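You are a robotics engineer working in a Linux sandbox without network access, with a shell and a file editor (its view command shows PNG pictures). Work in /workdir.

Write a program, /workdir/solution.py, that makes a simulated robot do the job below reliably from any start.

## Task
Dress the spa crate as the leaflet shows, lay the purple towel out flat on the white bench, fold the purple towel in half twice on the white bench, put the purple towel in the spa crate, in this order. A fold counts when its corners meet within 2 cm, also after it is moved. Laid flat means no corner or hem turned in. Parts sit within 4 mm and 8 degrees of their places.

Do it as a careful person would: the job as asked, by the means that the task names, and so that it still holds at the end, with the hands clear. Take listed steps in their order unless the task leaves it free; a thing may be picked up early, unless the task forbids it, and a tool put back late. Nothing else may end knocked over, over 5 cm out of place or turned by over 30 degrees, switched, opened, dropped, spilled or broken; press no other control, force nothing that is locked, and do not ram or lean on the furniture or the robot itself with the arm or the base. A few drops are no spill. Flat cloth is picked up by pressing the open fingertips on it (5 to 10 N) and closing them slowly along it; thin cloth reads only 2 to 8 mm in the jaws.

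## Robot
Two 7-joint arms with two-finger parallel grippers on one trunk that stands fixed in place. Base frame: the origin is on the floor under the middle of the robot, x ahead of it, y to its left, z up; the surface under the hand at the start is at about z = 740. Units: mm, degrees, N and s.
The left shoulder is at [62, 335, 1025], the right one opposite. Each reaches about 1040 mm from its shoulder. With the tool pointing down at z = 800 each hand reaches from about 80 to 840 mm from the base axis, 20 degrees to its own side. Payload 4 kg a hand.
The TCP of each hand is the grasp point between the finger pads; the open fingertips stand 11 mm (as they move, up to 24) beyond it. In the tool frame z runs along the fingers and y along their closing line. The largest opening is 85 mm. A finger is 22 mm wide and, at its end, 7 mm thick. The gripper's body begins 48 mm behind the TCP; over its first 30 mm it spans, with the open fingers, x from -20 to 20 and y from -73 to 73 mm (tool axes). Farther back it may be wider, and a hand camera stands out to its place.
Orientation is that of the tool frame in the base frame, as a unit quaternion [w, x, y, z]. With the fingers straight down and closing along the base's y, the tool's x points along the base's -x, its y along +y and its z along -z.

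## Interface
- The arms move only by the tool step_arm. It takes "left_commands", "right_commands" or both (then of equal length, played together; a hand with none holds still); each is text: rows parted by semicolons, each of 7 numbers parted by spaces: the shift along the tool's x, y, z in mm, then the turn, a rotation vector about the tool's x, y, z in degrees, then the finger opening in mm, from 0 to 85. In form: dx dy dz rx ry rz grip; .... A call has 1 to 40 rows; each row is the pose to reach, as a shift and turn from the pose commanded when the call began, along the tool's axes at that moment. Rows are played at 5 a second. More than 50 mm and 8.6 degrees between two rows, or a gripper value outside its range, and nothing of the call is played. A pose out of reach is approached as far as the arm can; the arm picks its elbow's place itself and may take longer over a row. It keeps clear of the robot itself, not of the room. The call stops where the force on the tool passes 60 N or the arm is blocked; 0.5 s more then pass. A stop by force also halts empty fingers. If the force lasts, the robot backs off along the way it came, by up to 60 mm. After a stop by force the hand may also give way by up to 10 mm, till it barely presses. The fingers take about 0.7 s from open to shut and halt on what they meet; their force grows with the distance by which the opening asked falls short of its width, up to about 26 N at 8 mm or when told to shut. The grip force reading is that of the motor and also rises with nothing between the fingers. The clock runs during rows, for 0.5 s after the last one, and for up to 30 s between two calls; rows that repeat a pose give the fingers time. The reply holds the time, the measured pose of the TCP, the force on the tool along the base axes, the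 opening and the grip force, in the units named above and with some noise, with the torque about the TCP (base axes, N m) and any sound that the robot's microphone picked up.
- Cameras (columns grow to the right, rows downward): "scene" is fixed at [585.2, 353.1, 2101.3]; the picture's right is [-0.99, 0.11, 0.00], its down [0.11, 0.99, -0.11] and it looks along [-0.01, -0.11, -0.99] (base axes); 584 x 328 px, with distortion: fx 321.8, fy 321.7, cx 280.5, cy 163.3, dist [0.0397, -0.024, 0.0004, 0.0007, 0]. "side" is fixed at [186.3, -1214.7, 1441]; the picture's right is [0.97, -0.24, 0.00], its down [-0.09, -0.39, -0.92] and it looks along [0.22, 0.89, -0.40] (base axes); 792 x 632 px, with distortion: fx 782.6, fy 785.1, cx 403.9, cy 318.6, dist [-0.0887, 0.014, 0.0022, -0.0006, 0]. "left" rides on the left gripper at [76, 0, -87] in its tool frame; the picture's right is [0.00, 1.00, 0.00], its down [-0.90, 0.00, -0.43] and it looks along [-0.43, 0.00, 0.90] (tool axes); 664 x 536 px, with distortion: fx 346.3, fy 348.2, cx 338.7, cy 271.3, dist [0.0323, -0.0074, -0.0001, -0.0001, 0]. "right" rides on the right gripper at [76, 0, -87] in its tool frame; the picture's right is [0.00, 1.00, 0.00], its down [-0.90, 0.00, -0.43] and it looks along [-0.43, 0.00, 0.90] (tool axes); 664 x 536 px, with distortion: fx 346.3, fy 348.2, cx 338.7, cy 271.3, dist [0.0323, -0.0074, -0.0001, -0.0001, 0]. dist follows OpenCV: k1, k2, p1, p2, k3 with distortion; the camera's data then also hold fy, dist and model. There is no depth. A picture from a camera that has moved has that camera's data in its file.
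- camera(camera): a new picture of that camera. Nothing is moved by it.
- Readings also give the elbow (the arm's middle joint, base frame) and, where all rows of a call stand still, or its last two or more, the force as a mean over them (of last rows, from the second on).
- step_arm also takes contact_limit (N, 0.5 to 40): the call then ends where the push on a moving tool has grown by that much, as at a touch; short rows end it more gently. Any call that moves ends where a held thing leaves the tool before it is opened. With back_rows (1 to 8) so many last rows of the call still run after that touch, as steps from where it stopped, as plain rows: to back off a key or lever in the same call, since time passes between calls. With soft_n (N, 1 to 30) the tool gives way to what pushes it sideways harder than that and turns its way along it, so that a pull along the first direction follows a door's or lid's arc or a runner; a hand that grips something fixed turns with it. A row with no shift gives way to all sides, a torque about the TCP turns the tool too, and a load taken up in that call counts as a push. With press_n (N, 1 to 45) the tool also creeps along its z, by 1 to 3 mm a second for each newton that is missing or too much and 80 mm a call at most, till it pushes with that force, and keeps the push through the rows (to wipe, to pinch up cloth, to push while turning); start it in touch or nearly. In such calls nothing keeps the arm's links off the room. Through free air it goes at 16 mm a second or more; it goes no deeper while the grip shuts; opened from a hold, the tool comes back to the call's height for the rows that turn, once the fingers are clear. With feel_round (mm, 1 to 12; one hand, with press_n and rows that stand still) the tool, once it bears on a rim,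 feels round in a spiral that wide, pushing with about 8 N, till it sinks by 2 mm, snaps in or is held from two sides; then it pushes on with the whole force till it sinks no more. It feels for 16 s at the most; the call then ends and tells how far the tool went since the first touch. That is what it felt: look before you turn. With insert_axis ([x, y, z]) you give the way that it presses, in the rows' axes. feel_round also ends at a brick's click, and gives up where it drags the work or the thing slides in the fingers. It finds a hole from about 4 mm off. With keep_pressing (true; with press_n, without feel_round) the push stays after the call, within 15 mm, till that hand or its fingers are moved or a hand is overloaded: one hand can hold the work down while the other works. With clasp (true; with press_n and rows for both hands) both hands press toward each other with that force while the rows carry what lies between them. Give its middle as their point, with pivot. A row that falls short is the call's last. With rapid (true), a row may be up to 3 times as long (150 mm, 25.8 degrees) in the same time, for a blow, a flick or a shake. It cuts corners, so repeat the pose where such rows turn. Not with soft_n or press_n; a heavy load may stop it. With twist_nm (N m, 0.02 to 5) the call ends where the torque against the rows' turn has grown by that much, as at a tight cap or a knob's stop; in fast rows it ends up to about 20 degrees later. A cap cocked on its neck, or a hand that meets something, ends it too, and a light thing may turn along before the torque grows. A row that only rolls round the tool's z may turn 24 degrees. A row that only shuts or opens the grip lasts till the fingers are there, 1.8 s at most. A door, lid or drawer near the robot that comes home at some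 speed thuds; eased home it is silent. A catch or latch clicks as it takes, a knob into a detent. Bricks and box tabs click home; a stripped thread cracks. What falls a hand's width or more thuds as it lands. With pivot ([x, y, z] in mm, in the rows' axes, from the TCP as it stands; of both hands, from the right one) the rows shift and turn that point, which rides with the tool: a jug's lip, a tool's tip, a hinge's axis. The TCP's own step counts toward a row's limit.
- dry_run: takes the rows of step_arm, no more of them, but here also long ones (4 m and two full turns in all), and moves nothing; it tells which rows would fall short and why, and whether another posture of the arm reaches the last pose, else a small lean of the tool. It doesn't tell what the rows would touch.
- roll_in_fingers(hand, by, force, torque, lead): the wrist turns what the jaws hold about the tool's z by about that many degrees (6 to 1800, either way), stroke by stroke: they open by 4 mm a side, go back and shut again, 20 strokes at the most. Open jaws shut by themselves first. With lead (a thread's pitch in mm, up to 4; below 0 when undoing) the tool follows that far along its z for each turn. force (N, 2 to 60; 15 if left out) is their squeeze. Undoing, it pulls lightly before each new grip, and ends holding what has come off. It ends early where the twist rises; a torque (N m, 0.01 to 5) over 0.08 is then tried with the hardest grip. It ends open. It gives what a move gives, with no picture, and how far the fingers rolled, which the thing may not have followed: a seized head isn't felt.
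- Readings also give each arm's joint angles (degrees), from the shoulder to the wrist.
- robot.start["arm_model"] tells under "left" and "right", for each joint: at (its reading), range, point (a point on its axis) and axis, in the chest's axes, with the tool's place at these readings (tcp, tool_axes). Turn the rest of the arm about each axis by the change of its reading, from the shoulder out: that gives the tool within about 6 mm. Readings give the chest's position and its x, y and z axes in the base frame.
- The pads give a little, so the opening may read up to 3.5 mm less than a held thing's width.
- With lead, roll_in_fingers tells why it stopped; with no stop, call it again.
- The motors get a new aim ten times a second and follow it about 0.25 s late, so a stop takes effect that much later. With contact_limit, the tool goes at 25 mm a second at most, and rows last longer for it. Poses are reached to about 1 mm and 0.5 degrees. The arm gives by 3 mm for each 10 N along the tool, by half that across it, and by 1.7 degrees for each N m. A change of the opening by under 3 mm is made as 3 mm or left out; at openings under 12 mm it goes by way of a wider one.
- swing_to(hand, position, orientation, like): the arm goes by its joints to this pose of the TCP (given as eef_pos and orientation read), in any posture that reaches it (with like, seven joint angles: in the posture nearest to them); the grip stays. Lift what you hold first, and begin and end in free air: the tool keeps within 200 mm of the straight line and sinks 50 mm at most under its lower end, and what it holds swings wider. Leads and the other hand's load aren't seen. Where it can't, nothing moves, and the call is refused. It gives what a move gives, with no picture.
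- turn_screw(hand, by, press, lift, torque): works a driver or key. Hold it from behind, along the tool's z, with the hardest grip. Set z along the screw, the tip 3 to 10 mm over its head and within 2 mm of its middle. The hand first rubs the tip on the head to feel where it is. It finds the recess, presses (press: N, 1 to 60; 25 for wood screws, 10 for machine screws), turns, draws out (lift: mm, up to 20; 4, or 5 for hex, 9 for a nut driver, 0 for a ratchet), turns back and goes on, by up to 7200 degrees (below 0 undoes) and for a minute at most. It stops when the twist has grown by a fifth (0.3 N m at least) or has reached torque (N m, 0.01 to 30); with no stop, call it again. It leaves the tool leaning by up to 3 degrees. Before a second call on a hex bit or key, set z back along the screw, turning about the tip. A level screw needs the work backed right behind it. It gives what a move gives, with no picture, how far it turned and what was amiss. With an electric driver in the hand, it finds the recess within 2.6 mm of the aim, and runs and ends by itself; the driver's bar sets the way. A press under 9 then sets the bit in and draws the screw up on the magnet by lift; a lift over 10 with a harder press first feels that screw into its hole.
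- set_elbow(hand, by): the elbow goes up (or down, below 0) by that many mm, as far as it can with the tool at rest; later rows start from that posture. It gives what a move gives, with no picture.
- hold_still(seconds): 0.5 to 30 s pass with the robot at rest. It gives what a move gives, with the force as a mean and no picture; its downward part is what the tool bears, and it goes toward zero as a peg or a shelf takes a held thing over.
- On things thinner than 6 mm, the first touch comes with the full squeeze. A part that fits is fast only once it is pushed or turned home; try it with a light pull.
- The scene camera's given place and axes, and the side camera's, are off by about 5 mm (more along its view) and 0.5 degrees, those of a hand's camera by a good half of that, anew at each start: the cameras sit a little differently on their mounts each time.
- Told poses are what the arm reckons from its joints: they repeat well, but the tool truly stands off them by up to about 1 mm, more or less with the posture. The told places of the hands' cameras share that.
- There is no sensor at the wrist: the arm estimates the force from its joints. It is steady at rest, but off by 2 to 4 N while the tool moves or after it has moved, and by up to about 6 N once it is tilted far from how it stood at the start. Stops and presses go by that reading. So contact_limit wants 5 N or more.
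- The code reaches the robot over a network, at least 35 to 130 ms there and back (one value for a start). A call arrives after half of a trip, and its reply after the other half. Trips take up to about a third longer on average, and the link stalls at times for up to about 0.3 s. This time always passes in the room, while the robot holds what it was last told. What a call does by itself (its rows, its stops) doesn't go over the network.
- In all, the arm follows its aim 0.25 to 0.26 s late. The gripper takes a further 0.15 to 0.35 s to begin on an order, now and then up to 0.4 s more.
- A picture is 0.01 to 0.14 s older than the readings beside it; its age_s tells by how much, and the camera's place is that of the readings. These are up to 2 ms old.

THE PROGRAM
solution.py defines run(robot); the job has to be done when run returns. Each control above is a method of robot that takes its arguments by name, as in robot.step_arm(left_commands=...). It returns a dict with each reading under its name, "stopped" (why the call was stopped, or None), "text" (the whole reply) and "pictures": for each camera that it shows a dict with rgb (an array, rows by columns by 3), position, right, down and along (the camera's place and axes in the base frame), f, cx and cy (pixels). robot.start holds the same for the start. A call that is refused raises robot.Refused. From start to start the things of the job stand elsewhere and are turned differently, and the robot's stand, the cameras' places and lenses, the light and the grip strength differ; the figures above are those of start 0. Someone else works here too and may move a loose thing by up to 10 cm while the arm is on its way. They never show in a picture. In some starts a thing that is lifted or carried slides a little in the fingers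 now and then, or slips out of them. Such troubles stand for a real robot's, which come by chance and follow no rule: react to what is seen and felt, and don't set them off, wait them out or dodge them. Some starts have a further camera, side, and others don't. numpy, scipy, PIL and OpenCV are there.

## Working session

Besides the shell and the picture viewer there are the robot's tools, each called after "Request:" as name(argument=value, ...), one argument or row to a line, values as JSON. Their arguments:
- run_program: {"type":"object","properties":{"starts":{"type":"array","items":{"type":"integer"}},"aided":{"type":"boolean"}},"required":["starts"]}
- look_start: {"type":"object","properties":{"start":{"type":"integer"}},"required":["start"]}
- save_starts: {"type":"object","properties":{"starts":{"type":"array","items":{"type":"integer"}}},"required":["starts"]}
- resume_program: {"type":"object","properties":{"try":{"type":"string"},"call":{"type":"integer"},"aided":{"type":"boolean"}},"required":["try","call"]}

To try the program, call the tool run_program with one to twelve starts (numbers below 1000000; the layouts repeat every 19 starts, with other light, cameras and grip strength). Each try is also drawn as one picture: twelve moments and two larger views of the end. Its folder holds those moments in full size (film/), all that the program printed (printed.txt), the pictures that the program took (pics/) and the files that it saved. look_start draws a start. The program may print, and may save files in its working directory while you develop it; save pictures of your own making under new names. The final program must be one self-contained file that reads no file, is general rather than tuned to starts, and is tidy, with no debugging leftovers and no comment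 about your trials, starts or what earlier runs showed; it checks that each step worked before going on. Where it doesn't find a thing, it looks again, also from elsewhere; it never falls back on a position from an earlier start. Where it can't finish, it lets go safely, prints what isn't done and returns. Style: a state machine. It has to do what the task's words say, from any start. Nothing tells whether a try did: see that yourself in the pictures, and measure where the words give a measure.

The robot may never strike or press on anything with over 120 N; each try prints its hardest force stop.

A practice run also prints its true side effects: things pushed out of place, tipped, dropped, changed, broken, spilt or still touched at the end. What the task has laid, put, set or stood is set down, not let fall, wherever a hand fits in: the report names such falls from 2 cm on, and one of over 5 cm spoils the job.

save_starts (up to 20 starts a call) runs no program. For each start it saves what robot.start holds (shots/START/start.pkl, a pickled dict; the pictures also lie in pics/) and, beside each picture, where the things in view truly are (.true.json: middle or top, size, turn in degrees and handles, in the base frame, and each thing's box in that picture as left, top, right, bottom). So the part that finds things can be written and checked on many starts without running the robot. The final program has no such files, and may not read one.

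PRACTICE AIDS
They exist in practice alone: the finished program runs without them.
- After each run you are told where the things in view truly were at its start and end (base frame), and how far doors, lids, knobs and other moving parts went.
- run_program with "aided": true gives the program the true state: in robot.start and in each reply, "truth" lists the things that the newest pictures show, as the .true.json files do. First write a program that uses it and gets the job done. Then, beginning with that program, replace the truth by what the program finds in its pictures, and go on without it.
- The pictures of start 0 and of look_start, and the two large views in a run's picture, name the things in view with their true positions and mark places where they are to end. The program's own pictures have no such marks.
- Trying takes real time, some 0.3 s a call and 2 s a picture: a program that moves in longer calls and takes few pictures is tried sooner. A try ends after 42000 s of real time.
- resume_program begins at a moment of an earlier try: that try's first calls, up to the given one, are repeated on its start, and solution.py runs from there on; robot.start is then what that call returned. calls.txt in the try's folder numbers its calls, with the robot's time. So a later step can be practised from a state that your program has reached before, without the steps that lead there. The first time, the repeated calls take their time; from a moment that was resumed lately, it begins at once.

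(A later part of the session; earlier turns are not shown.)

```bash
cd /workdir && cat src/h_fold.py
```

```text
# ---------------------------------------------------------------- the job: the towel

HANG = np.array([520.0, 385.0, 1375.0])
CATCH = np.array([550.0, 400.0, 910.0])
CATCH_AXES = tool_axes(88, 72)
HEM_BULGE = np.array([4.0, 2.0])
NOOK = Pose(at(CRATE_HALF - WALL, 0))
FOLD_AIMS = {"left": ((-3, 0), (7, 9)), "right": ((0, -11), (8, 9))}
EMPTY = 1.2


class Lost(Exception):
    """The towel is not where it was seen, or not in the fingers."""


class TowelHands(Lookout):
    """Seeing, taking, carrying and laying down cloth."""

    def obstacles(self):
        return [*SURROUNDINGS, *self.scene.things()]

    def see_towel(self):
        """Looks from two sides, or more, until the whole outline shows."""
        views = []
        for _ in range(6):
            place = at(np.clip(self.towel_place[:2], (380, -50), (700, 600)), BENCH_Z)
            views = views[-2:] + [self.view("left", place, 520, 12, views[-2:], grip=85)]
            outline = Outline(views)
            if outline.area and outline.whole and len(views) > 1:
                self.outline, self.towel_place = outline, outline.middle
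                return outline
            if not outline.area:
                self.park(*HANDS)
                outline, views = Outline([self.rig.look("scene")]), []
            self.towel_place = 0.6 * outline.middle + 0.4 * outline.unseen if outline.area else at((450, 500), BENCH_Z)
        raise GiveUp("the towel doesn't show")

    def pinch(self, pinches, least=1.5, lift=28):
        """Presses the open fingers on the cloth and sweeps the outer finger up to the inner one."""
        rig, rows = self.rig, {}
        for hand, pinch in pinches.items():
            there = rig.travel({hand: pinch.tool(pinch.opening).moved(80 * UP)}, CLEAR_Z + 35, self.scene.solids(), pinch.opening)
            if not there or self.outline.mismatch(rig.look(hand), pinch.spot) > 0.2:
                raise Lost
            rows[hand] = [(pinch.tool(pinch.opening).moved(z * UP), pinch.opening) for z in (55, 37, 23, 13, 6, 1, -1, -1)]
        rig.play(rows)
        for hand, pinch in pinches.items():
            start, shut = rig.pose(hand) @ pinch.tool(pinch.opening).inv(), 4 + 0.6 * pinch.rest
            widths = np.linspace(pinch.opening, shut + 8, int(pinch.opening - shut - 8) // 6 + 1)[1:]
            steps = [(width, width) for width in widths] + [(shut + more, 0) for more in (4, 1, 0, 0)]
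            rows[hand] = [(start @ pinch.tool(width), grip) for width, grip in steps]
        rig.play(rows)
        self.check_hold(*pinches, least=least)
        if lift:
            rig.together({hand: [rig.pose(hand).moved(lift * UP)] for hand in pinches}, 14)

    def check_hold(self, *hands, least=EMPTY):
        if min(map(self.rig.opening, hands)) < least:
            raise Lost

    def carry(self, paths, step=25.0):
        """Carries cloth along {hand: [(point, the camera's side, swing), ...]}."""
        rig, poses = self.rig, {hand: [] for hand in paths}
        for hand, path in paths.items():
            pose = rig.pose(hand)
            for point, side, swing in path:
                pose = carry_pose(rig.arms[hand], self.obstacles(), point, side, swing, 45 * (point[2] < BENCH_Z + 35), pose)[0]
                poses[hand].append(pose)
        for _ in range(3):
            stopped = rig.together(poses, step)
            self.check_hold(*paths)
            if not stopped:
                return
            if "left the tool" not in stopped:
                break
            first = np.argmin(sum(norm(Pose.stack(poses[hand]).p - rig.pose(hand).p) for hand in poses))
            poses = {hand: poses[hand][first:] for hand in poses}
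        raise Lost

    def held_point(self, hand):
        return self.rig.pose(hand).apply(tip_reach(0) * UP)

    def release(self, ways, opening, tip=0.0):
        """One finger stays put on the cloth while the other opens along the hand's way and lets the edge down; then both rise."""
        rig, rows = self.rig, {}
        for hand, way in ways.items():
            here, now = rig.pose(hand), rig.opening(hand)
            rear, wide = -np.sign(here.R[:, 1] @ way), max(opening, now + 20)
            pin, widths = here.apply((0, rear * now / 2, tip_reach(now))), np.arange(max(13, now + 4), wide + 5, 5).clip(0, 85)
            rows[hand] = []
            for width in [widths[0], *widths, widths[-1], widths[-1]]:
                axes = from_rotvec(np.cross(way, UP) * tip * (width - now) / (wide - now)) @ here.R
                rows[hand].append((Pose(pin - axes @ (0, rear * width / 2, tip_reach(width)), axes), width))
        rig.play(rows)
        rig.play({hand: [(track[-1][0].moved(z * UP), track[-1][1]) for z in (4, 10, 20, 35, 55, 80, 110)] for hand, track in rows.items()})

    def drop_hold(self, hand):
        self.release({hand: unit(at(self.rig.pose(hand).R[:, 1], 0))}, self.rig.opening(hand) + 30, 12)

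    def lay(self, frame, span, depth, flanks):
        """Trails the cloth that hangs between the hands out on the bench, and lets go."""
        trail = frame.R[:, 0]

        def paths(stations, swing):
            return {hand: [(frame.apply((back, side * span / 2, height)), frame.yaw + flanks[hand], swing * trail)
                           for back, height in stations] for hand, side in zip(HANDS, (1, -1))}

        stations = lay_path(depth)
        self.carry(paths(stations[:1] + (0, 25), 10), 35)
        self.rig.raise_elbows("left")
        self.rig.note(self.rig.robot.hold_still(seconds=1.0))
        self.carry(paths(stations, 10))
        self.release({hand: -trail for hand in HANDS}, BITE + 13, 12)
        self.towel_place = frame.apply((depth / 2, 0, 0))

    def lay_down(self):
        """Lays down what the hands still hold of the towel, and lifts them clear."""
        rig = self.rig
        shut = [hand for hand in HANDS if rig.grip[hand] == 0]
        holding = [hand for hand in shut if rig.opening(hand) >= EMPTY]
        high = any(self.held_point(hand)[2] > BENCH_Z + 40 for hand in holding)
        for hand in HANDS:
            if hand in shut and not (high and hand == holding[0]):
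                self.drop_hold(hand)
            if high and hand != holding[0]:
                self.park(hand)
        if high:
            hand = holding[0]
            point, side = self.held_point(hand), bearing(rig.pose(hand).R[:, 1]) + 90
            for point in (at(point, max(point[2], 1000)), at((520, 470), 1000), at((330, 440), BENCH_Z + 15)):
                rig.move(hand, carry_pose(rig.arms[hand], self.obstacles(), point, side)[0], step=30)
            self.drop_hold(hand)
            self.towel_place = at((450, 460), BENCH_Z)


class Folder(TowelHands):
    """The states that spread the towel, fold it and put it in the crate."""

    folds, laid_areas, meetings, stowed = 0, None, (), False

    def let_down(self):
        self.lay_down()
        return self.study

    def study(self):
        """Chooses the next step from the towel's outline."""
        self.count("handling the towel", 70)
        outline = self.see_towel()
        if self.scene.crate_holds(outline.middle):
            return self.check_stowed
        if self.folds and outline.is_folded(self.folds) and not self.meetings:
            return self.fold_across if self.folds == 1 else self.stow
        self.folds = 0
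        if outline.is_flat():
            return self.fold_lengthwise
        self.pair, doubt = outline.long_edge()
        stuck = len(self.laid_areas or ()) > 1 and outline.area < min(self.laid_areas[-2] + 4000, 0.9 * LONG * SHORT)
        return self.spread if doubt < 3 and outline.area > 0.42 * LONG * SHORT and not stuck else self.hang

    def hang(self):
        """Takes the tip that stands out the most; of a towel that may be doubled, the top layer alone."""
        rig, outline, options = self.rig, self.outline, []
        for tip in outline.tips:
            pinch = plan_pinch(rig.arms["left"], self.obstacles(), tip.place + 44 * tip.inward, -tip.inward, 52, turns=(0, 25, -25))
            spot = tuple(np.round(tip.place[:2] / 40))
            options.append((pinch.merit + norm(tip.place - outline.middle) - 0.5 * max(tip.angle - 95, 0) - 40 * self.tries[spot], spot, pinch))
        _, spot, pinch = max(options, key=lambda option: option[0])
        self.tries[spot] += 1
        layers = int(LONG * SHORT / outline.area + 0.5) if self.laid_areas is not None else 1
        for height in (20, 14, 8, 0)[-layers:]:
            self.pinch({"left": replace(pinch, spot=pinch.spot + height * UP)}, least=0)
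            if rig.opening("left") > 2:
                rig.shift("left", 45 * UP, step=20)
                return self.hold_up
        raise Lost

    def hold_up(self):
        self.check_hold("left")
        self.rig.travel({"left": finger_pose(HANG, tool_axes(10, 35))}, 0, self.scene.solids(), step=35)
        self.check_hold("left")
        return self.catch

    def catch(self):
        """The lowest point of the hanging towel is a corner: the right hand takes it."""
        rig, solids, low, offsets = self.rig, self.scene.solids(), CATCH + 20 * UP, [105, -70]
        ahead, beside = unit(at(CATCH_AXES[:, 2], 0)), CATCH_AXES[:, 1]
        for _ in range(4):
            views, held = [], self.held_point("left")
            for offset in offsets:
                rig.travel({"right": Pose(low - 185 * ahead + offset * beside + 85 * UP, CATCH_AXES)}, 0, solids, 85)
                views.append(rig.look("right"))
            self.check_hold("left")
            seen, offsets = lowest_point(views, held), offsets[::-1]
            if seen is None:
                low = at(held, 930 + 90 * (low[2] < 980))
                continue
            low, tool = seen, Pose(seen + 28 * UP, CATCH_AXES).backed(-6)
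            path = [tool.backed(110).moved(-20 * UP), tool.backed(20).moved(-15 * UP), tool]
            top = at(held + CATCH - low, min(held[2] + CATCH[2] - low[2], HANG[2]))
            if comfort(rig.arms["right"], Pose.stack(path), 85, solids).min() < -10 and norm(top - held) > 25:
                self.carry({"left": [(top, 10, 0 * UP)]}, 10)
                low = low + top - held
            else:
                rig.move("right", *path, step=20, rest=1)
                rig.set_grip("right", 16, rows=6)
                rig.set_grip("right", 0)
                if rig.opening("right") > 1.5:
                    return self.lay_out
                rig.set_grip("right", 85)
                rig.move("right", path[0], step=20)
            rig.note(rig.robot.hold_still(seconds=4.0))
        raise Lost

    def lay_out(self):
        """Lays the towel down between the two points that the hands have taken."""
        rig = self.rig
        span, depth = norm(self.held_point("left") - self.held_point("right")) - 5, LONG * SHORT / DIAGONAL
        frame = plan_lay(rig.arms, self.scene, np.array([(-25, -span / 2 - 20), (depth, -100), (depth, 100), (-25, span / 2 + 20)]))
        self.lay(frame, span, depth, {"left": 0, "right": 90})
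        self.laid_areas, self.tries["taking a hem"] = (), 0
        return self.study

    def spread(self):
        """Takes the two ends of a long hem and lays the towel out from it."""
        rig, tips = self.rig, sorted(self.pair, key=lambda tip: -tip.place @ heading(80))
        along, depth = unit(tips[0].place - tips[1].place), SHORT - BITE
        inward = np.cross(UP, along) * np.sign(np.cross(UP, along) @ (self.outline.middle - tips[0].place))
        insets = [np.clip(40 / np.tan(np.radians(min(tip.angle, 89))), 22, 45) for tip in tips]
        span = min(norm(tips[0].place - tips[1].place) + 14, LONG) - sum(insets)
        frame = plan_lay(rig.arms, self.scene, np.array([(-BITE, -LONG / 2), (depth, -LONG / 2), (depth, LONG / 2), (-BITE, LONG / 2)]))
        pinches = {}
        for hand, tip, inset, side in zip(HANDS, tips, insets, (1, -1)):
            hem = tip.arm(-side * along)
            square = np.cross(UP, hem) * np.sign(np.cross(UP, hem) @ tip.inward)
            turned = turn(UP, frame.yaw + 90 - bearing(along)) @ -square
            later = [(frame.apply((back, side * span / 2, height)), turned) for back, height in lay_path(depth)[[0, -1]]]
            pinches[hand] = plan_pinch(rig.arms[hand], self.obstacles(), tip.place + inset * hem + BITE * square, -square, BITE + 11,
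                                       turns=(0, 20, -20), later=later)
        self.tries["taking a hem"] += 1
        if min(pinch.merit for pinch in pinches.values()) < -50 or self.tries["taking a hem"] > 2:
            return self.hang
        self.pinch(pinches)
        del self.tries["taking a hem"]
        flanks = {hand: 90 * np.round(wrap(pinches[hand].side - bearing(along) + 90) / 90) for hand in HANDS}
        if max(tip.flaw for tip in tips) > 1:
            high = int(tips[1].angle < tips[0].angle)
            low = frame.apply((170, (2 * high - 1) * 70, 110))
            points = {HANDS[1 - high]: low, HANDS[high]: low + (1 - 2 * high) * 150 * frame.R[:, 1] + 290 * UP}
            self.carry({hand: [(points[hand], frame.yaw + flanks[hand], 0 * UP)] for hand in HANDS}, 35)
        self.lay(frame, span, depth, flanks)
        self.laid_areas = (*(self.laid_areas or ()), self.outline.area)
        return self.study

    def fold_lengthwise(self):
        """Both hands take the near corners to the far ones.

        The upper half goes a little to the left, as the next fold shifts it back, and leaves the lowest corner just in sight."""
        rig, (frame, _), tips = self.rig, self.outline.box, self.outline.corners()
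        ahead, left = frame.R.T[:2]
        meetings, pinches, paths = {}, {}, {}
        for hand, side, near, far in zip(HANDS, (1, -1), tips[1::-1], tips[:1:-1]):
            meetings[hand] = Meeting(np.array([ahead, side * left]), far.place - HEM_BULGE[0] * ahead, *FOLD_AIMS[hand])
            spot = near.place + INSET * near.arm(-side * left) + BITE * near.arm(ahead)
            pinches[hand] = plan_pinch(rig.arms[hand], self.obstacles(), spot, -ahead, BITE + 11, later=[(spot + 205 * ahead, -ahead)])
        self.pinch(pinches)
        self.carry({hand: [(pinch.spot + way * ahead + height * UP, pinch.side, 0 * UP) for way, height in ((22, 40), (100, 90), (145, 74))]
                    for hand, pinch in pinches.items()}, 18)
        for hand, side, flap in zip(HANDS, (1, -1), (29, 43)):
            self.see_under(hand, meetings[hand], CLOTH_Z, 35)
            goal = meetings[hand].under + (7 - side * (INSET - 2)) * left - flap * ahead
            paths[hand] = [(goal - back * ahead + height * UP, pinches[hand].side, lean * ahead)
                           for back, height, lean in ((12, 38, 10), (0, 17, 16), (0, 6, 16))]
        self.carry(paths, 18)
        self.release({hand: ahead for hand in HANDS}, 44)
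        self.folds, self.meetings, self.towel_place = 1, list(meetings.values()), frame.apply((SHORT / 4, 0, 0))
        return self.measure_fold

    def see_under(self, hand, meeting, z, within):
        """Sees where the lower corner lies while the upper one is held up; tells whether it showed."""
        seen = Outline([self.rig.look(hand)], z).square_corner(meeting.under, meeting.outs, within)
        meeting.under = meeting.under if seen is None else seen - HEM_BULGE @ meeting.outs
        return seen is not None

    def see_layers(self, meeting, floor=0):
        """Looks down on corners that meet and notes the top one; gives how far the others stand out from under it, or None."""
        top_z = BENCH_Z + floor + 11 * self.folds
        view = self.view("left", at(meeting.under, top_z), 250, 0)
        seen = layer_corners(view, meeting.under, meeting.outs, top_z, top_z - 6 * self.folds)
        if seen is None:
            return None
        top, proud = seen[0], meeting.outs @ (seen[1] - seen[0]) - 1.5
        points = view.on_plane(cloth_points(view, at(top, top_z)), top_z - 4)
        points = sorted((at(point, BENCH_Z) for point in points), key=lambda point: norm(point - top))
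        if points and norm(points[0] - top) < (7 if len(points) > 1 or proud.max() < 3 else 4):
            top = points.pop(0)
        self.outline, meeting.top, meeting.others = Outline([view], top_z - 3), top, points
        return proud

    def measure_fold(self):
        """Measures how well the corners of the last fold meet."""
        if not self.meetings:
            return self.study
        meeting = self.meetings[0]
        proud = self.see_layers(meeting)
        if proud is None:
            return self.start_over
        off = meeting.outs @ (meeting.top - meeting.under)
        if self.folds == 2:
            if norm((proud.clip(0) + off.clip(0) * (1, 1.5)) / (19, 17)) > 1 + 0.03 * self.tries["folding the towel"]:
                return self.start_over
        else:
            off = meeting.outs @ (meeting.top - meeting.others[0]) if meeting.others else np.where(proud > 3, -proud, np.maximum(off, -proud))
            meeting.under, meeting.miss = meeting.top - off @ meeting.outs, off - meeting.aim
            if norm(meeting.miss / meeting.leeway) > 1 + 0.1 * meeting.tries or norm(off) > 17:
                return self.lay_again if meeting.tries < 5 else self.start_over
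        del self.meetings[0]
        return self.measure_fold

    def lay_again(self):
        """Pinches the upper half alone, by its corner, and lays that on the lower corner."""
        rig, meeting = self.rig, self.meetings[0]
        meeting.tries += 1
        meeting.flap = meeting.flap + 0.6 * meeting.relaid * meeting.miss.clip(-15, 15)
        out, before = meeting.outs[0], meeting.under
        spot = meeting.top - np.array([BITE, INSET]) @ meeting.outs + meeting.height * UP
        pinch = plan_pinch(rig.arms["left"], self.obstacles(), spot, out, BITE + 11)
        self.pinch({"left": pinch}, least=0, lift=0)
        thin, single = rig.opening("left") < 1.5, rig.opening("left") < 5.8
        meeting.height += -1.5 if thin else 0 if single else 1.5
        meeting.relaid = not thin and (single or meeting.miss[0] + meeting.aim[0] < -7)
        if meeting.relaid:
            self.carry({"left": [(spot - back * out + height * UP, pinch.side, 0 * UP) for back, height in ((4, 20), (14, 38))]}, 14)
            self.see_under("left", meeting, BENCH_Z + 4, 20 + max(meeting.miss[0], 0))
            goal = meeting.top - (meeting.miss + meeting.flap) @ meeting.outs + meeting.under - before + 6 * UP
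            self.carry({"left": [(goal - back * out + height * UP, pinch.side, lean * out)
                                 for back, height, lean in ((8, 28, 7), (0, 11, 12), (0, 0, 12))]}, 18)
        self.release({"left": out}, BITE + 9)
        return self.measure_fold

    def start_over(self):
        self.count("folding the towel", 10)
        self.folds = 0
        self.see_towel()
        return self.hang

    def fold_across(self):
        """The left hand takes the strip's near end, draws the strip toward the crate as it lifts, and lays it on the far end."""
        arm, (ahead, left) = self.rig.arms["left"], self.outline.box[0].R.T[:2]
        far = self.outline.corner((1, 1))
        drag = np.clip(far[1] - 700, 0, 60)
        meeting = Meeting(np.array([left, ahead]), far - (110 + drag) * left)
        spot = self.outline.corner((1, -1)) - 55 * ahead + 52 * left
        pinch = plan_pinch(arm, self.obstacles(), spot, -left, 65, 7, later=[(spot + (200 - drag) * left + 25 * UP, -left)])
        self.pinch({"left": pinch}, least=5)
        self.carry({"left": [(spot + way * left + height * UP, pinch.side, 0 * UP)
                             for way, height in ((0, 175), (-drag, 175), (120 - drag, 150))]}, 20)
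        if not self.see_under("left", meeting, CLOTH_Z + 6, 70):
            raise Lost
        meeting.under = meeting.under - 2 * left - ahead
        goal = meeting.under - 53 * ahead - 58 * left
        self.carry({"left": [(goal - back * left + height * UP, pinch.side, lean * left)
                             for back, height, lean in ((100, 125, 0), (20, 60, 8), (0, 29, 14), (0, 15, 14))]}, 15)
        self.release({"left": left}, 65)
        self.folds, self.meetings, self.towel_place = 2, [meeting], goal - 60 * left
        return self.measure_fold

    def stow(self):
        """Takes the folded towel where its corners meet, and trails it into the crate with that end toward its nook."""
        rig, arm, (frame, size) = self.rig, self.rig.arms["left"], self.outline.box
        corner, hold = frame.inv().apply(self.outline.corner((1, 1))), Pose((-50, -64, 0), turn(UP, 90))
        start, depth = frame @ hold.moved(corner), corner[1] + hold.p[1] + size[1] / 2
        self.watch_crate("left")
        solids, place = self.obstacles(), NOOK @ Pose((-26, -13, FLOOR), turn(UP, -7)) @ hold
        goal = self.scene.crate @ place
        later = [(goal.apply(point), goal.R[:, 0]) for point in ((0, 0, 15), (-depth, 0, depth + 170))]
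        pinch = plan_pinch(arm, solids, start.p, start.R[:, 0], 77, 18, later=later)
        self.pinch({"left": pinch}, least=0)
        if rig.opening("left") < 11.7 - 0.4 * self.tries["taking all layers"]:
            self.tries["taking all layers"] += 1
            rig.shift("left", -24 * UP, step=12)
            self.release({"left": start.R[:, 0]}, 52, 14)
            return self.start_over
        self.carry({"left": [(start.apply((70 - depth, 0, depth + more)), pinch.side, 0 * UP) for more in (0, 175)]}, 20)
        for _ in range(3):
            goal = self.scene.crate @ place
            side = pinch.side + wrap(goal.yaw - start.yaw)
            over = carry_pose(arm, solids, goal.apply((12 - depth, 0, depth + 170)), side)[0]
            self.towel_place = goal.p
            rig.travel({"left": over}, 0, solids, step=25)
            self.check_hold("left")
            view = rig.look("left")
            if not (self.crate_has_moved(view) and self.follow_crate(view)):
                break
        stations = (depth - 12, depth + 55, 0), (depth - 12, depth + 8, 0), (depth - 48, depth - 22, 0), (48, 60, 0), (6, 28, -8), (0, 13, -8)
        self.carry({"left": [(goal.apply((-back, 0, height)), side, lean * goal.R[:, 0]) for back, height, lean in stations]}, 15)
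        self.release({"left": goal.R[:, 0]}, 52, 14)
        self.towel_place, self.stowed = self.scene.crate.p, True
        return self.square_up

    def see_nook(self):
        """Looks at the towel's corners in the crate's nook; gives that nook, their meeting and how far lower ones stand out."""
        self.watch_crate("left")
        nook = self.scene.crate @ NOOK
        meeting = Meeting(nook.R.T[1::-1], nook.apply((-15, -15, 0)))
        return nook, meeting, self.see_layers(meeting, FLOOR)

    def square_up(self):
        """Presses on the towel and slides it into the nook, where the walls line its layers up."""
        nook, meeting, proud = self.see_nook()
        if proud is None:
            return self.check_stowed
        rig, way, out = self.rig, nook.apply((-2, -2, 0)) - meeting.top, meeting.outs.sum(0)
        spot = meeting.top - 80 * out + (FLOOR + 14) * UP
        options = [carry_pose(rig.arms["left"], self.obstacles(), spot + way, bearing(out) + side, opening=36) for side in (0, 180)]
        tool = max(options, key=lambda option: option[1] - 0.03 * angle_between(option[0].R[:, 0], rig.pose("left").R[:, 0]))[0]
        tool = finger_pose(spot, tool.R, 36)
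        if self.go("left", tool.moved(70 * UP), grip=36):
            rig.move("left", tool.moved(20 * UP), step=20)
            rig.move("left", tool, tool.moved(way), step=4, rest=2)
            rig.move("left", *(tool.moved(way + z * UP) for z in (8, 25, 80)), step=25)
        return self.check_stowed

    def check_stowed(self):
        """Sees that the towel lies within the crate's walls, still folded, with its corners together."""
        outline = self.see_towel()
        neat = outline.is_folded(2) and outline.box[1][0] < 161 + 4 * self.tries["putting the towel in the crate"]
        if self.stowed and self.folds == 2 and neat and self.scene.crate_holds(outline.rim, 15):
            nook, meeting, proud = self.see_nook()
            if proud is not None and norm(np.maximum(proud, meeting.outs @ (meeting.top - nook.p) + 4).clip(0)) < 16:
                return self.check_job
        self.outline, self.stowed = outline, False
        return self.fetch

    def fetch(self):
        """Takes the towel out of the crate again by its middle."""
        self.count("putting the towel in the crate", 4)
        outline, self.folds = self.outline, 0
        spot = at(outline.grid.xy.reshape(-1, 2)[outline.depth.argmax()], BENCH_Z + FLOOR + 8)
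        pinch = plan_pinch(self.rig.arms["left"], self.obstacles(), spot, outline.box[0].R[:, 1], 50, turns=(0, 90, 180, -90))
        self.pinch({"left": pinch})
        self.carry({"left": [(spot + height * UP, pinch.side, 0 * UP) for height in (250, 350)]}, 20)
        return self.let_down


# ---------------------------------------------------------------- the job as a whole

PATIENCE_SECONDS = 6500.0


class Job(Dresser, Folder):
    """Runs the states, one after the other, from the survey to the last check."""

    def turn_to_towel(self):
        if self.scene.towel:
            self.towel_place, self.scene.towel = self.scene.towel.pose.p, None
        return self.study

    def check_job(self):
        """Sees that the parts have stayed in their places while the towel was handled."""
        views = []
        for part in PARTS:
            if not self.confirm(part, "left", views):
                self.count("keeping the crate dressed", 2)
                return self.choose_part
        self.park(*HANDS)
        return None

    def let_all_go(self):
        """Sets down whatever the hands hold, and takes them away."""
        if self.loaded:
            self.put_back()
        else:
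            self.lay_down()
        self.park(*HANDS)

    def undone(self):
        steps = ["placing the " + part.name for part in PARTS if part not in self.scene.seated]
        return steps + ["laying the towel flat and folding it", "the second fold"][self.folds:] + ["putting the towel in the crate"] * (not self.stowed)

    def run(self):
        state, deadline = self.survey, time.monotonic() + PATIENCE_SECONDS
        while state:
            if time.monotonic() > deadline:
                raise GiveUp("the time is up")
            try:
                state = state()
            except Lost:
                state = self.let_down
```

```bash
cd /workdir && cat exp.py && cat tools/common.py && cat src/y_run.py
```

```text
def run(robot):
    job = Job(Spy(robot)); rig = job.rig; arm = rig.arms['left']; N = Counter()
    job.count = lambda *a: None
    def rec(kind, **k): open('rec.jsonl', 'a').write(_json.dumps(dict(kind=kind, n=CALLS[0], trial=N['s'], **k), default=lambda a: np.round(np.asarray(a, float), 3).tolist()) + '\n')
    def gap(): k = tcorners(); return max(norm((a - b)[:2]) for a in k for b in k)
    def state(word, m, floor):
        k = tcorners()[LAYERS]; o = (job.scene.crate @ NOOK).p if floor else k[0]
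        log('  STATE', word, 'max %.0f' % gap(), *['%.0f,%.0f,%.0f' % (*(m.outs @ (c - o)), c[2] - 740 - floor) for c in k])
    def inspect(word, m, floor, ways=(0, 45, 90)):
        proud = job.see_layers(m, floor); ns = [CALLS[0]]; state(word, m, floor); k = tcorners()[LAYERS]
        if gap() > 60: return
        top = m.top if proud is not None else k[3]; outer = top + (np.clip(proud, 0, 30) @ m.outs if proud is not None else 0)
        for az in ways:
            out = heading(az)[:2] @ m.outs; slant = 54
            if floor: slant = np.clip(np.degrees(np.arctan(((m.outs @ ((job.scene.crate @ NOOK).p - outer) - 3) / np.maximum(m.outs @ out, 0.01)).min() / 29)), 30, 54)
            job.go('left', plan_glance(arm, job.scene, at((top + outer) / 2, BENCH_Z + floor + 10), bearing(-out), slant, rig.pose('left')), grip=85)
            rig.look('left'); ns.append(CALLS[0])
        rec('inspect', word=word, ns=ns, ways=ways, top=top, proud=proud, outs=m.outs, under=m.under, k=k, k2=tcorners()[LAYERS], floor=floor, crate=[*job.scene.crate.p, job.scene.crate.yaw], white=rig.white['left'])
    def best(point, out, opening):
        options = [carry_pose(arm, job.obstacles(), point, bearing(out) + s, opening=opening) for s in (0, 180)]
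        return max(options, key=lambda o: o[1] - 0.03 * angle_between(o[0].R[:, 0], rig.pose('left').R[:, 0]))[0].R
    def stroke(spot, way, R, opening, step=4):
        tool = finger_pose(spot, R, opening)
        if not job.go('left', tool.moved(70 * UP), grip=opening): log('  stroke unreachable'); return
        rig.move('left', tool.moved(20 * UP), step=20)
        stop = rig.move('left', tool, tool, tool.moved(way), step=step, rest=2); f = rig.force('left')
        rig.move('left', *(tool.moved(way + z * UP) for z in (8, 25, 80)), step=25)
        log('    stroke', way.round(), 'lean %.0f' % angle_between(R[:, 2], -UP), f.round(), stop)
    def vpush(m, floor):
        k = tcorners()[LAYERS] @ m.outs.T; outer, inner, out = k.max(0), k.min(0), unit(m.outs.sum(0))
        a = at((outer + 7) @ m.outs - 4 * out, BENCH_Z + floor + 1.5); R = best(a + 35 * UP - 15 * out, out, 30)
        walls = [s for s in job.scene.things() if s.half[2] > 5]
        for _ in range(4):
            room = clearance(finger_pose(a, R, 30), 30, walls)
            if room > 1: break
            a = a - 2 * out
        else: log('  VPUSH no room %.0f' % room); return False
        b = at((inner - 4) @ m.outs - 4 * out, a[2]); tool = finger_pose(a, R, 30)
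        if not job.go('left', tool.moved(70 * UP), grip=30): log('  VPUSH unreachable'); return False
        rig.move('left', tool.moved(20 * UP), step=20)
        rig.move('left', tool, tool, tool.moved(b - a), step=3, rest=2); f = rig.force('left'); rig.look('scene'); state('vheld', m, floor)
        rig.move('left', tool, step=6); rig.move('left', tool.moved(80 * UP), step=25)
        log('    vpush', f2(m.outs @ (b - a)), 'lean %.0f' % angle_between(R[:, 2], -UP), f.round()); return True
    def square(m):
        nook, out = job.scene.crate @ NOOK, m.outs.sum(0); top = at(tcorners()[LAYERS][3], BENCH_Z)
        way, spot = nook.apply((-2, -2, 0)) - top, top - 80 * out + (FLOOR + 14) * UP; R = best(spot + way, out, 36)
        stroke(spot, way, R, 36); rig.look('scene'); state('nook', m, FLOOR)
        stroke(nook.apply((-80, -110, FLOOR + 14)), -np.array([32, 38]) @ m.outs, R, 36); rig.look('scene'); m.under = nook.apply((-45, -40, 0))
    measure = job.measure_fold
    def measure_fold():
        if job.folds < 2 or not job.meetings: return measure()
        m = job.meetings.pop(); N['s'] += 1
        inspect('bench', m, 0, (0, 45, 90, 115))
        if 15 < gap() < 36 and vpush(m, 0):
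            rig.look('scene'); m.under = at(tcorners()[LAYERS].mean(0), BENCH_Z); inspect('bench-v', m, 0)
        return job.study if gap() < 29 else job.start_over
    job.measure_fold = measure_fold
    def square_up():
        job.watch_crate('left'); nook = job.scene.crate @ NOOK; m = Meeting(nook.R.T[1::-1], nook.apply((-35, -32, 0)))
        inspect('laid', m, FLOOR, (-25, 0, 45, 90, 115))
        for what in ('sv', 'vs')[(START + N['s']) % 2]:
            if gap() > 50: break
            if what == 's': square(m); inspect('pulled', m, FLOOR)
            elif gap() > 12 and vpush(m, FLOOR): rig.look('scene'); m.under = at(tcorners()[LAYERS].mean(0), BENCH_Z); inspect('crate-v', m, FLOOR)
        if _time.time() - T0 > 3300: return None
        job.see_towel(); job.stowed = False; return job.fetch
    job.square_up = square_up
    over = job.start_over
    def start_over(): return over() if _time.time() - T0 < 3500 else None
    job.start_over = start_over
    drive(job, towel_only(job), 5000); log('END t=%.0f real=%.0f' % (job.rig.robot.t, _time.time() - T0), tw(), gaps())
import pickle, json, glob, sys, os, time
sys.path.insert(0,'/workdir/tools')
from mont import mont
for _f in sorted(glob.glob('/workdir/src/[a-w]_*.py')):
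    exec(compile(open(_f).read(), _f, 'exec'))
def load(png,opening=85.,mount=Pose()):
    d=json.load(open(png[:-4]+'.json')); d['rgb']=cv2.imread(png)[...,::-1]
    v=View(d,mount,None,opening); v.name=png
    if png[:-4].endswith(('left','right')):
        a=np.radians(25.5); Rc=np.array([[0,1,0],[-np.cos(a),0,-np.sin(a)],[-np.sin(a),0,np.cos(a)]]).T
        v.tool=v.told@Pose([76,0,-87],Rc).inv()
    return v
def truth(s):
    T={}
    for f in glob.glob(f'/workdir/shots/{s%19}/pics/*.true.json')+glob.glob(f'/workdir/shots/{s%19+19}/pics/*.true.json'):
        for th in json.load(open(f))['things']: T.setdefault(th['name']+('_top' if 'top' in th else ''),th)
    return T
def body(t):
    x = heading(t['yaw']); a = np.radians(t['tilt'])
    z = np.cos(a) * UP + np.sin(a) * heading(t['yaw'] - 90)
    return Pose(t['centre'], np.stack([x, np.cross(z, x), z], -1))
def flat(t): return Pose(at(t['centre'],740),turn(UP,t['yaw']))
def bgr(v): return v.rgb[...,::-1].copy()
np.set_printoptions(suppress=True,linewidth=170,precision=2)

if os.path.exists('/workdir/work/a.png'): os.remove('/workdir/work/a.png')

def looks(run):
    d=glob.glob(f'/workdir/keep/{run}')[0]; L=json.load(open(d+'/looks.json'))
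    F=[f for f in sorted(glob.glob(d+'/pics/*.png'),key=lambda f:int(os.path.basename(f).split('_')[0])) if not os.path.basename(f).startswith('000')][-len(L):]
    return {l['n']:(l,f) for l,f in zip(L,F)}
_LK={}
def look(run,n):
    if run not in _LK: _LK[run]=looks(run)
    l,f=_LK[run][n]; v=load(f,l['opening'],Pose(*l['mount'])); v.truth=l['truth']; v.n=n; v.camera=l['camera']; return v
def label(im,text):
    cv2.putText(im,text,(5,22),0,0.7,(0,255,255),2); return im


def run(robot):
    job = Job(robot)
    try:
        job.run()
        print("Done: the crate is dressed and the folded towel lies in it.")
    except (GiveUp, robot.Refused) as reason:
        print("Stopped: %s. Not done: %s." % (reason, "; ".join(job.undone()) or "the last check"))
        job.let_all_go()
```

```bash
cd /workdir && cat src/e_towel.py
```

```text
# ---------------------------------------------------------------- the towel as it shows

LONG, SHORT = 418.0, 273.0
DIAGONAL = np.hypot(LONG, SHORT)
CLOTH_Z = BENCH_Z + 3
BITE, INSET = 37.0, 24.0


@dataclass
class Tip:
    """A corner of an outline: its place, the ways in which the outline leaves it, and how much of its point is missing."""
    place: np.ndarray
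    arms: np.ndarray
    blunt: float

    @property
    def angle(self):
        return angle_between(*self.arms)

    @property
    def inward(self):
        return unit(self.arms.sum(0))

    @property
    def flaw(self):
        """Below 1 for the clean right angle of a corner that lies flat."""
        return max(abs(self.angle - 90) / 20, self.blunt / 7)

    def arm(self, way):
        return self.arms[np.argmax(self.arms @ way)]


class Outline:
    """What all the views agree on of the towel's outline at a height."""

    def __init__(self, views, z=CLOTH_Z):
        self.views, self.area, self.tips, self.whole = views, 0.0, [], False
        coarse = Grid((150, -450), (1000, 820), 5.0)
        mask, _ = self.draw(coarse, views, z)
        if mask.sum() < 20:
            return
        grid = Grid(coarse.xy[mask].min(0) - 20, coarse.xy[mask].max(0) + 20, 1.0)
        mask, seen = self.draw(grid, views, z)
        self.grid, self.depth = grid, ndimage.distance_transform_edt(mask) - ndimage.distance_transform_edt(~mask)
        rim = max(cv2.findContours(mask.astype(np.uint8), cv2.RETR_EXTERNAL, cv2.CHAIN_APPROX_NONE)[0], key=len)[:, 0, ::-1]
        length = np.cumsum(norm(rim - np.roll(rim, 1, 0)))
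        marks = np.arange(0.0, length[-1])
        cut = np.interp(marks, length, ndimage.binary_dilation(~seen, iterations=4)[tuple(rim.T)]) > 0
        rim = grid.place(np.stack([np.interp(marks, length, column) for column in rim.T], -1))
        self.rim = np.column_stack([rim, np.full(len(rim), BENCH_Z)])
        self.area, self.middle, self.whole = float(mask.sum()), at(grid.xy[mask].mean(0), BENCH_Z), cut.mean() < 0.004
        self.seen_rim, self.unseen = self.rim[~cut], self.middle if self.whole else self.rim[cut].mean(0)
        ahead, behind = (np.roll(self.rim, k, 0) - self.rim for k in (-28, 28))
        angle = angle_between(ahead, behind)
        angle[sample(mask, grid.index(self.rim + (ahead + behind) / 4)[:, ::-1]) < 0.5] = 180
        sharpest = (angle < 135) & (angle == ndimage.minimum_filter1d(angle, 45, mode="wrap"))
        sharpest &= ~ndimage.maximum_filter1d(cut, 50, mode="wrap")
        self.tips = [self.tip_at(k) for k in np.flatnonzero(sharpest & ~np.roll(sharpest, 1))]

    @staticmethod
    def draw(grid, views, z):
        shown = np.array([grid.draw(view, ~view.hidden, z) > 0.9 for view in views])
        purple = np.array([grid.draw(view, view.mask("purple"), z) > 0.5 for view in views])
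        return largest(ndimage.binary_opening((purple | ~shown).all(0) & shown.any(0))), shown.any(0)

    def tip_at(self, index):
        middles, arms = [], []
        for side in (1, -1):
            points = self.rim[(index + side * np.arange(7, 40)) % len(self.rim)]
            way = np.linalg.svd(points - points.mean(0))[2][0]
            middles.append(points.mean(0))
            arms.append(way * np.sign(way @ (points[-1] - points[0])))
        along = np.linalg.lstsq(np.array([arms[0], -arms[1]]).T, middles[1] - middles[0], rcond=None)[0][0]
        point = middles[0] + along * arms[0]
        blunt = norm(self.rim - point).min()
        return Tip(point if blunt < 4 else self.rim[index], np.array(arms), blunt)

    def mismatch(self, view, place):
        """The share of the surroundings of a place in which a later view shows otherwise."""
        grid = Grid(place[:2] - 45, place[:2] + 45, 2.0)
        depth = sample(self.depth, self.grid.index(grid.xy)[..., ::-1], -20)
        clear = (grid.draw(view, ~view.hidden, CLOTH_Z) > 0.9) & ((depth > 6) | (depth < -14))
        wrong = (grid.draw(view, view.mask("purple"), CLOTH_Z) > 0.5) != (depth > 0)
        return max(wrong[part].sum() / (part.sum() + 30) for part in (clear & (depth > 0), clear & (depth < 0)))

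    def tip_near(self, place, within):
        tip = min(self.tips, key=lambda tip: norm((tip.place - place)[:2]), default=None)
        return tip if tip and norm((tip.place - place)[:2]) < within else None

    def square_corner(self, near, outs, within):
        """Where the two edges meet that face in the two ways `outs`, also if layers make the corner stepped; or None."""
        local = (self.seen_rim - near) @ np.transpose(outs) if self.area else np.zeros((0, 2))
        local = local[np.abs(local).max(1) < within + 40]
        if len(local) < 40:
            return None
        back = local[local.sum(1).argmax()] - local
        edges = [local[(np.abs(back[:, 1 - k] - 22) < 14) & (back[:, k] < 7), k] for k in (0, 1)]
        if min(map(len, edges)) < 8:
            return None
        shift = np.array([np.percentile(edge, 65) for edge in edges])
        return at(near + shift @ outs, BENCH_Z) if norm(shift) < within else None

    @cached_property
    def box(self):
        """The smallest box round it: its frame, with y along the longer side and x away from the robot, and its size."""
        middle, size, angle = cv2.minAreaRect(self.rim[:, :2].astype(np.float32))
        return Pose(at(middle, BENCH_Z), turn(UP, wrap(angle + 90 * (size[0] > size[1]), 180))), np.sort(size)

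    def corners(self):
        """The tips in the box's corners: near right, near left, far right, far left; None if one is missing."""
        frame, size = self.box
        tips = [self.tip_near(frame.apply(at(np.multiply(way, size) / 2, 0)), 60) for way in product((-1, 1), (-1, 1))]
        return tips if all(tips) else None

    def corner(self, ways):
        """The corner that lies in those ways (-1 or 1 each) along the box's x and y."""
        tip, outs = self.corners()[(ways[0] > 0) * 2 + (ways[1] > 0)], self.box[0].R.T[:2] * np.array(ways)[:, None]
        square = self.square_corner(tip.place, outs, 40)
        return tip.place if square is None else square

    def is_flat(self):
        """Whether the whole towel shows, with four clean corners."""
        tips = self.corners()
        if not tips or self.area < 0.975 * LONG * SHORT or max(tip.flaw for tip in tips) > 1:
            return False
        sides = [(0, 1, LONG), (2, 3, LONG), (0, 2, SHORT), (1, 3, SHORT)]
        return all(norm(tips[i].place - tips[j].place) > 0.96 * length for i, j, length in sides)

    def is_folded(self, folds):
        """Whether it has the shape of the towel after so many folds."""
        size = self.box[1]
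        return bool(self.corners()) and size[0] < 175 and (390 < size[1] < 450 if folds == 1 else 180 < size[1] < 260)

    def hem_hidden(self, start, end):
        """The share of the way between two tips along which no edge can be followed in the pictures."""
        way = unit(end - start)
        along, across = np.arange(25.0, norm(end - start) - 25, 2.5), np.arange(-44.0, 45)
        points = start + along[:, None, None] * way + across[:, None] * np.cross(UP, way) + 6 * UP
        strips = [sample(view.tones["light"], view.project(points)) for view in self.views]
        steps = np.max([np.abs(ndimage.gaussian_filter(strip, (1.5, 1), order=(0, 1))) for strip in strips], axis=0)
        missed = ends = np.where(np.abs(across) < 16, 0, np.inf)
        for row in steps:
            missed = ndimage.minimum_filter1d(missed, 3) + (row < 0.025)
        return (missed + ends).min() / len(steps)

    def long_edge(self):
        """The two tips most likely to be the ends of a long hem that lies on top, and the doubt about them (below 2: little)."""
        best = (None, np.inf)
        for pair in combinations(self.tips, 2):
            way = pair[1].place - pair[0].place
            if not LONG - 70 < norm(way) < LONG + 30:
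                continue
            ends = sorted(min(max(tip.flaw, angle_between(tip.arm(side * way), side * way) / 20), 2.2 + (tip.angle > 100))
                          for tip, side in zip(pair, (1, -1)))
            doubt = ends[0] + 0.4 * ends[1] + max(norm(way) - LONG - 6, (LONG - norm(way)) / 2.5, 0) / 12
            doubt += 6 * max(self.hem_hidden(pair[0].place, pair[1].place) - 0.05, 0)
            best = min(best, (pair, doubt), key=lambda option: option[1])
        return best


def cloth_points(view, near, within=45):
    """The pixels at which the cloth's outline has a sharp point, within so many mm of a place."""
    mask = largest(ndimage.binary_opening(view.mask("purple")))
    rims = cv2.findContours(mask.astype(np.uint8), cv2.RETR_EXTERNAL, cv2.CHAIN_APPROX_NONE)[0]
    if not rims:
        return np.zeros((0, 2))
    rim = ndimage.gaussian_filter1d(max(rims, key=len)[:, 0].astype(float), 1, axis=0, mode="wrap")
    ahead, behind = (unit(np.roll(rim, k, 0) - rim) for k in (-5, 5))
    bend = (ahead[:, 0] * behind[:, 1] < ahead[:, 1] * behind[:, 0]) * (180 - angle_between(ahead, behind))
    sharp = (bend > 33) & (bend == ndimage.maximum_filter1d(bend, 7, mode="wrap"))
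    sharp &= norm(rim - view.project(near)) * view.pixel_size(near) < within
    sharp &= sample(ndimage.binary_dilation(view.hidden, iterations=4), rim) < 0.5
    return (rim - 2 * unit(ahead + behind))[sharp]


def layer_corners(view, near, outs, top_z, low_z):
    """From above a corner of folded cloth: where the top layer ends, and where all layers do; or None.

    The top layer is the even area within the first sharp step in brightness."""
    steps = np.arange(-85.0, 55)
    pixels = view.project(at(near, top_z) + steps[:, None, None] * outs[0] + steps[:, None] * outs[1])
    light = sample(np.log(view.rgb.sum(-1) + 12.0), pixels)
    cloth = largest(ndimage.binary_opening(sample(view.mask("purple") & ~view.hidden, pixels) > 0.5))
    if cloth.sum() < 1500:
        return None
    slope = np.hypot(ndimage.gaussian_filter(light, (1, 1.6), (1, 0)), ndimage.gaussian_filter(light, (1.6, 1), (0, 1)))
    even = ndimage.binary_opening(cloth & (slope < max(0.03, 4 * np.median(slope[cloth]))), np.ones((5, 5)))
    top, every = np.argwhere(largest(even)), np.argwhere(cloth)
    if len(top) < 1000:
        return None
    tip = np.percentile(top[top.sum(1) > top.sum(1).max() - 9], 90, axis=0) + 2
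    outer = np.array([every[every[:, 1 - k] > tip[1 - k] - 25, k].max() for k in (0, 1)])
    if outer.max() > len(steps) - 3:
        return None
    tip, outer = (at(near, top_z) + (place + steps[0]) @ outs for place in (tip, outer))
    return at(tip, BENCH_Z), at(view.on_plane(view.project(outer), low_z), BENCH_Z)


def hanging_tips(view, under):
    """The lines of sight to the points that hang down from a towel held over a place."""
    mask = largest(ndimage.binary_opening(view.mask("purple")))
    if mask.sum() < 300:
        return []
    rim = max(cv2.findContours(mask.astype(np.uint8), cv2.RETR_EXTERNAL, cv2.CHAIN_APPROX_NONE)[0], key=len)[:, 0]
    lines, facing = view.rays(rim), unit(at(under - view.pose.p, 0))
    slope = ndimage.gaussian_filter1d(lines[:, 2] / np.maximum(lines @ facing, 0.05), 2, mode="wrap")
    tips = (slope == ndimage.minimum_filter1d(slope, 41, mode="wrap")) & (sample(ndimage.binary_dilation(view.hidden, iterations=2), rim) < 0.5)
    return lines[tips]


def lowest_point(views, under):
    """The lowest point of a hanging towel on which two views agree, or None."""
    eyes, points = [view.pose.p for view in views], []
    for lines in product(*[hanging_tips(view, under) for view in views]):
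        across = [np.eye(3) - np.outer(line, line) for line in lines]
        point = np.linalg.lstsq(sum(across), sum(part @ eye for part, eye in zip(across, eyes)), rcond=None)[0]
        miss = 2 * norm(across[0] @ (point - eyes[0]))
        if miss < 15 and norm((point - under)[:2]) < 140 and under[2] - DIAGONAL - 25 < point[2] < under[2] - SHORT + 30:
            points.append((point[2] + 2 * miss, point))
    return min(points, key=lambda option: option[0], default=(0, None))[1]


# ---------------------------------------------------------------- handling cloth

def finger_pose(point, axes, opening=0.0):
    """The tool's pose with the middle of the fingertips over the point and their lowest edge at its height."""
    drop = 11 * np.abs(axes[..., 2, 0]) + (opening / 2 + 5) * np.abs(axes[..., 2, 1])
    return Pose(point + drop[..., None] * UP - tip_reach(opening) * axes[..., 2], axes)


def cloth_axes(side, lean, swing):
    """As tool_axes; then the fingertips are swung along a level vector, by its length in degrees."""
    return from_rotvec(np.cross(swing, UP)) @ tool_axes(side, lean)


def comfort(arm, tools, opening, solids):
    """Zero for poses that the arm reaches with ease and with room to spare, else less."""
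    room = clearance(tools, opening, solids)
    return 2 * np.minimum(arm.ease(tools) - 16, 0) + 1.5 * np.minimum(room - 14, 0) + 10 * np.minimum(room - 4, 0)


def carry_pose(arm, solids, point, side, swing=0 * UP, opening=0.0, like=None):
    """The pose that holds cloth at a point, leaning no more than reach and room ask for, and its merit."""
    lean, roll = np.array(list(product(np.arange(-30.0, 66, 5), np.arange(-30.0, 31, 5)))).T
    axes = cloth_axes(side, lean, swing + roll[:, None] * heading(side + 90))
    tools = finger_pose(point, axes)
    merit = comfort(arm, tools, opening, solids) - 0.12 * np.abs(lean) - 0.2 * np.abs(roll)
    if like:
        merit -= 0.1 * angle_between(axes[..., 2], like.R[:, 2])
    return tools[merit.argmax()], merit.max()


@dataclass
class Pinch:
    """One finger presses on the spot; the other comes in along the bench and turns the cloth's edge up against it.

    On a stack of layers the hand rolls as it shuts, up to `roll`, so that the pressing finger stays at the height `rest`."""
    spot: np.ndarray
    outward: np.ndarray
    opening: float
    side: float
    rest: float
    roll: float
    lean: float = 0.0
    merit: float = 0.0

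    def tool(self, opening):
        roll = min(np.arcsin(min(self.rest / (opening + 5), 1)), np.radians(self.roll))
        axes = cloth_axes(self.side, self.lean, -np.degrees(roll) * self.outward)
        return finger_pose(self.spot + self.outward * np.cos(roll) * opening / 2, axes, opening)


PINCH_LEANS = np.arange(-25.0, 51, 5)


def plan_pinch(arm, solids, spot, outward, opening, rest=0.0, turns=(0,), later=()):
    """The best pinch, given the places (point, outward way) to which it will be carried."""
    options = []
    for twist, flank in product(turns, (90, -90)):
        way = turn(UP, twist) @ outward
        side = bearing(way) + flank
        carried = sum(carry_pose(arm, solids, point, bearing(onward) + flank)[1] for point, onward in later)
        for roll in (28, 22, 16) if rest else (0,):
            pinch = Pinch(spot, way, opening, side, rest, roll, PINCH_LEANS)
            wide = pinch.tool(opening)
            stages = (wide, opening), (wide.moved(75 * UP), opening), (pinch.tool(14), 14)
            merit = np.min([comfort(arm, tools, width, solids) for tools, width in stages], axis=0)
            wrist = arm.solve(wide)[0][:, 6]
            merit += 0.5 * carried - 0.25 * np.abs(PINCH_LEANS) - 0.3 * abs(twist) - 0.02 * np.abs(wrist) - 0.3 * (28 - roll) * bool(rest)
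            for _, onward in later:
                merit -= np.maximum(np.abs(wrist - arm.sign[6] * wrap(bearing(onward) - bearing(way))) - 155, 0)
            options.append(replace(pinch, lean=PINCH_LEANS[merit.argmax()], merit=merit.max()))
    return max(options, key=lambda pinch: pinch.merit)


@dataclass
class Meeting:
    """Corners that are to meet: the ways out of them, across and along the upper hem; the lower corner; the upper one's aim from it.

    `leeway` is the miss that will do, `height` where the fingers get the upper layer alone,
    and `flap` how far beyond them its corner comes to lie."""
    outs: np.ndarray
    under: np.ndarray
    aim: tuple = (0, 0)
    leeway: tuple = (10, 9)
    top: np.ndarray = None
    others: tuple = ()
    miss: np.ndarray = None
    tries: int = 0
    height: float = 8.5
    flap: tuple = (30, 20)
    relaid: bool = False


def lay_path(depth):
    """How far behind their last place and how high the hands pass as they trail a hanging cloth out on the bench."""
    return np.array([(depth + 95, depth + 25), (depth + 25, depth - 15), (depth - 35, depth - 50), (45, 32), (0, 4)])


def plan_lay(arms, scene, corners):
    """Where to lay a cloth down, so that it lies free and the hands get at its corners.

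    Gives a frame with its y along the held line, toward the left hand, and its x into the cloth.
    The corners are given in that frame: near right, far right, far left, near left."""
    depth, along = np.vstack([np.linspace(a, b, 5)[:-1] for a, b in zip(corners, np.roll(corners, -1, 0))]).T
    path, things = lay_path(depth.max()), scene.things()
    shape = np.vstack([np.stack([back + np.maximum(depth - height, 0), along, np.maximum(height - depth, 0)], -1)
                       for back, height in (path[1], *np.linspace(path[2], path[3], 4), path[4])])
    x, y, yaw = np.array(list(product(np.arange(235.0, 520, 14), np.arange(430.0, 660, 7), np.arange(-63.0, 31, 7)))).T
    frames = Pose(np.stack([x, y, np.full(len(x), BENCH_Z)], -1), turn(UP, yaw))
    lying = frames.apply(shape[shape[:, 2] < 10])
    margin = np.minimum(lying[..., 0] - 220, 780 - lying[..., 1]).min(1)
    frames, margin = frames[margin > 0], margin[margin > 0]
    hands = frames.apply([(path[0, 0], side * along.max(), path[0, 1] + up) for side in (-1, 1) for up in (0, 100)])
    room = np.min([np.minimum(solid.distance(frames.apply(shape)).min(1) - 12, solid.distance(hands).min(1) - 60)
                   for solid in things], axis=0)
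    reach = norm((hands[:, 0] - arms["right"].shoulder)[:, :2])
    merit = sum(np.minimum(3 * gap, 0.3 * np.minimum(gap, 40) + 25) for gap in (room, margin))
    close = norm((frames.apply([(-30, along.max() - 25, 0)])[:, 0] - arms["left"].shoulder)[:, :2])
    merit -= 0.15 * np.maximum(reach - 900, 0) + 0.25 * np.abs(frames.yaw) + 0.3 * np.maximum(390 - close, 0)
    best = np.argsort(-merit)[:300]
    frames, merit = frames[best], merit[best]
    for hand, corner, flanks in (("right", corners[0], [90]), ("right", corners[1], [90]), ("left", corners[3], [90, -90])):
        spots = frames.apply([at(corner + 30 * unit(corners.mean(0) - corner), 0)])
        tools = [finger_pose(spots, tool_axes(frames.yaw[:, None] + flank, PINCH_LEANS), 38) for flank in flanks]
        merit += np.max([comfort(arms[hand], tool, 38, [*SURROUNDINGS, *things]) - 0.25 * np.abs(PINCH_LEANS) for tool in tools], axis=(0, 2))
    return frames[merit.argmax()]
```

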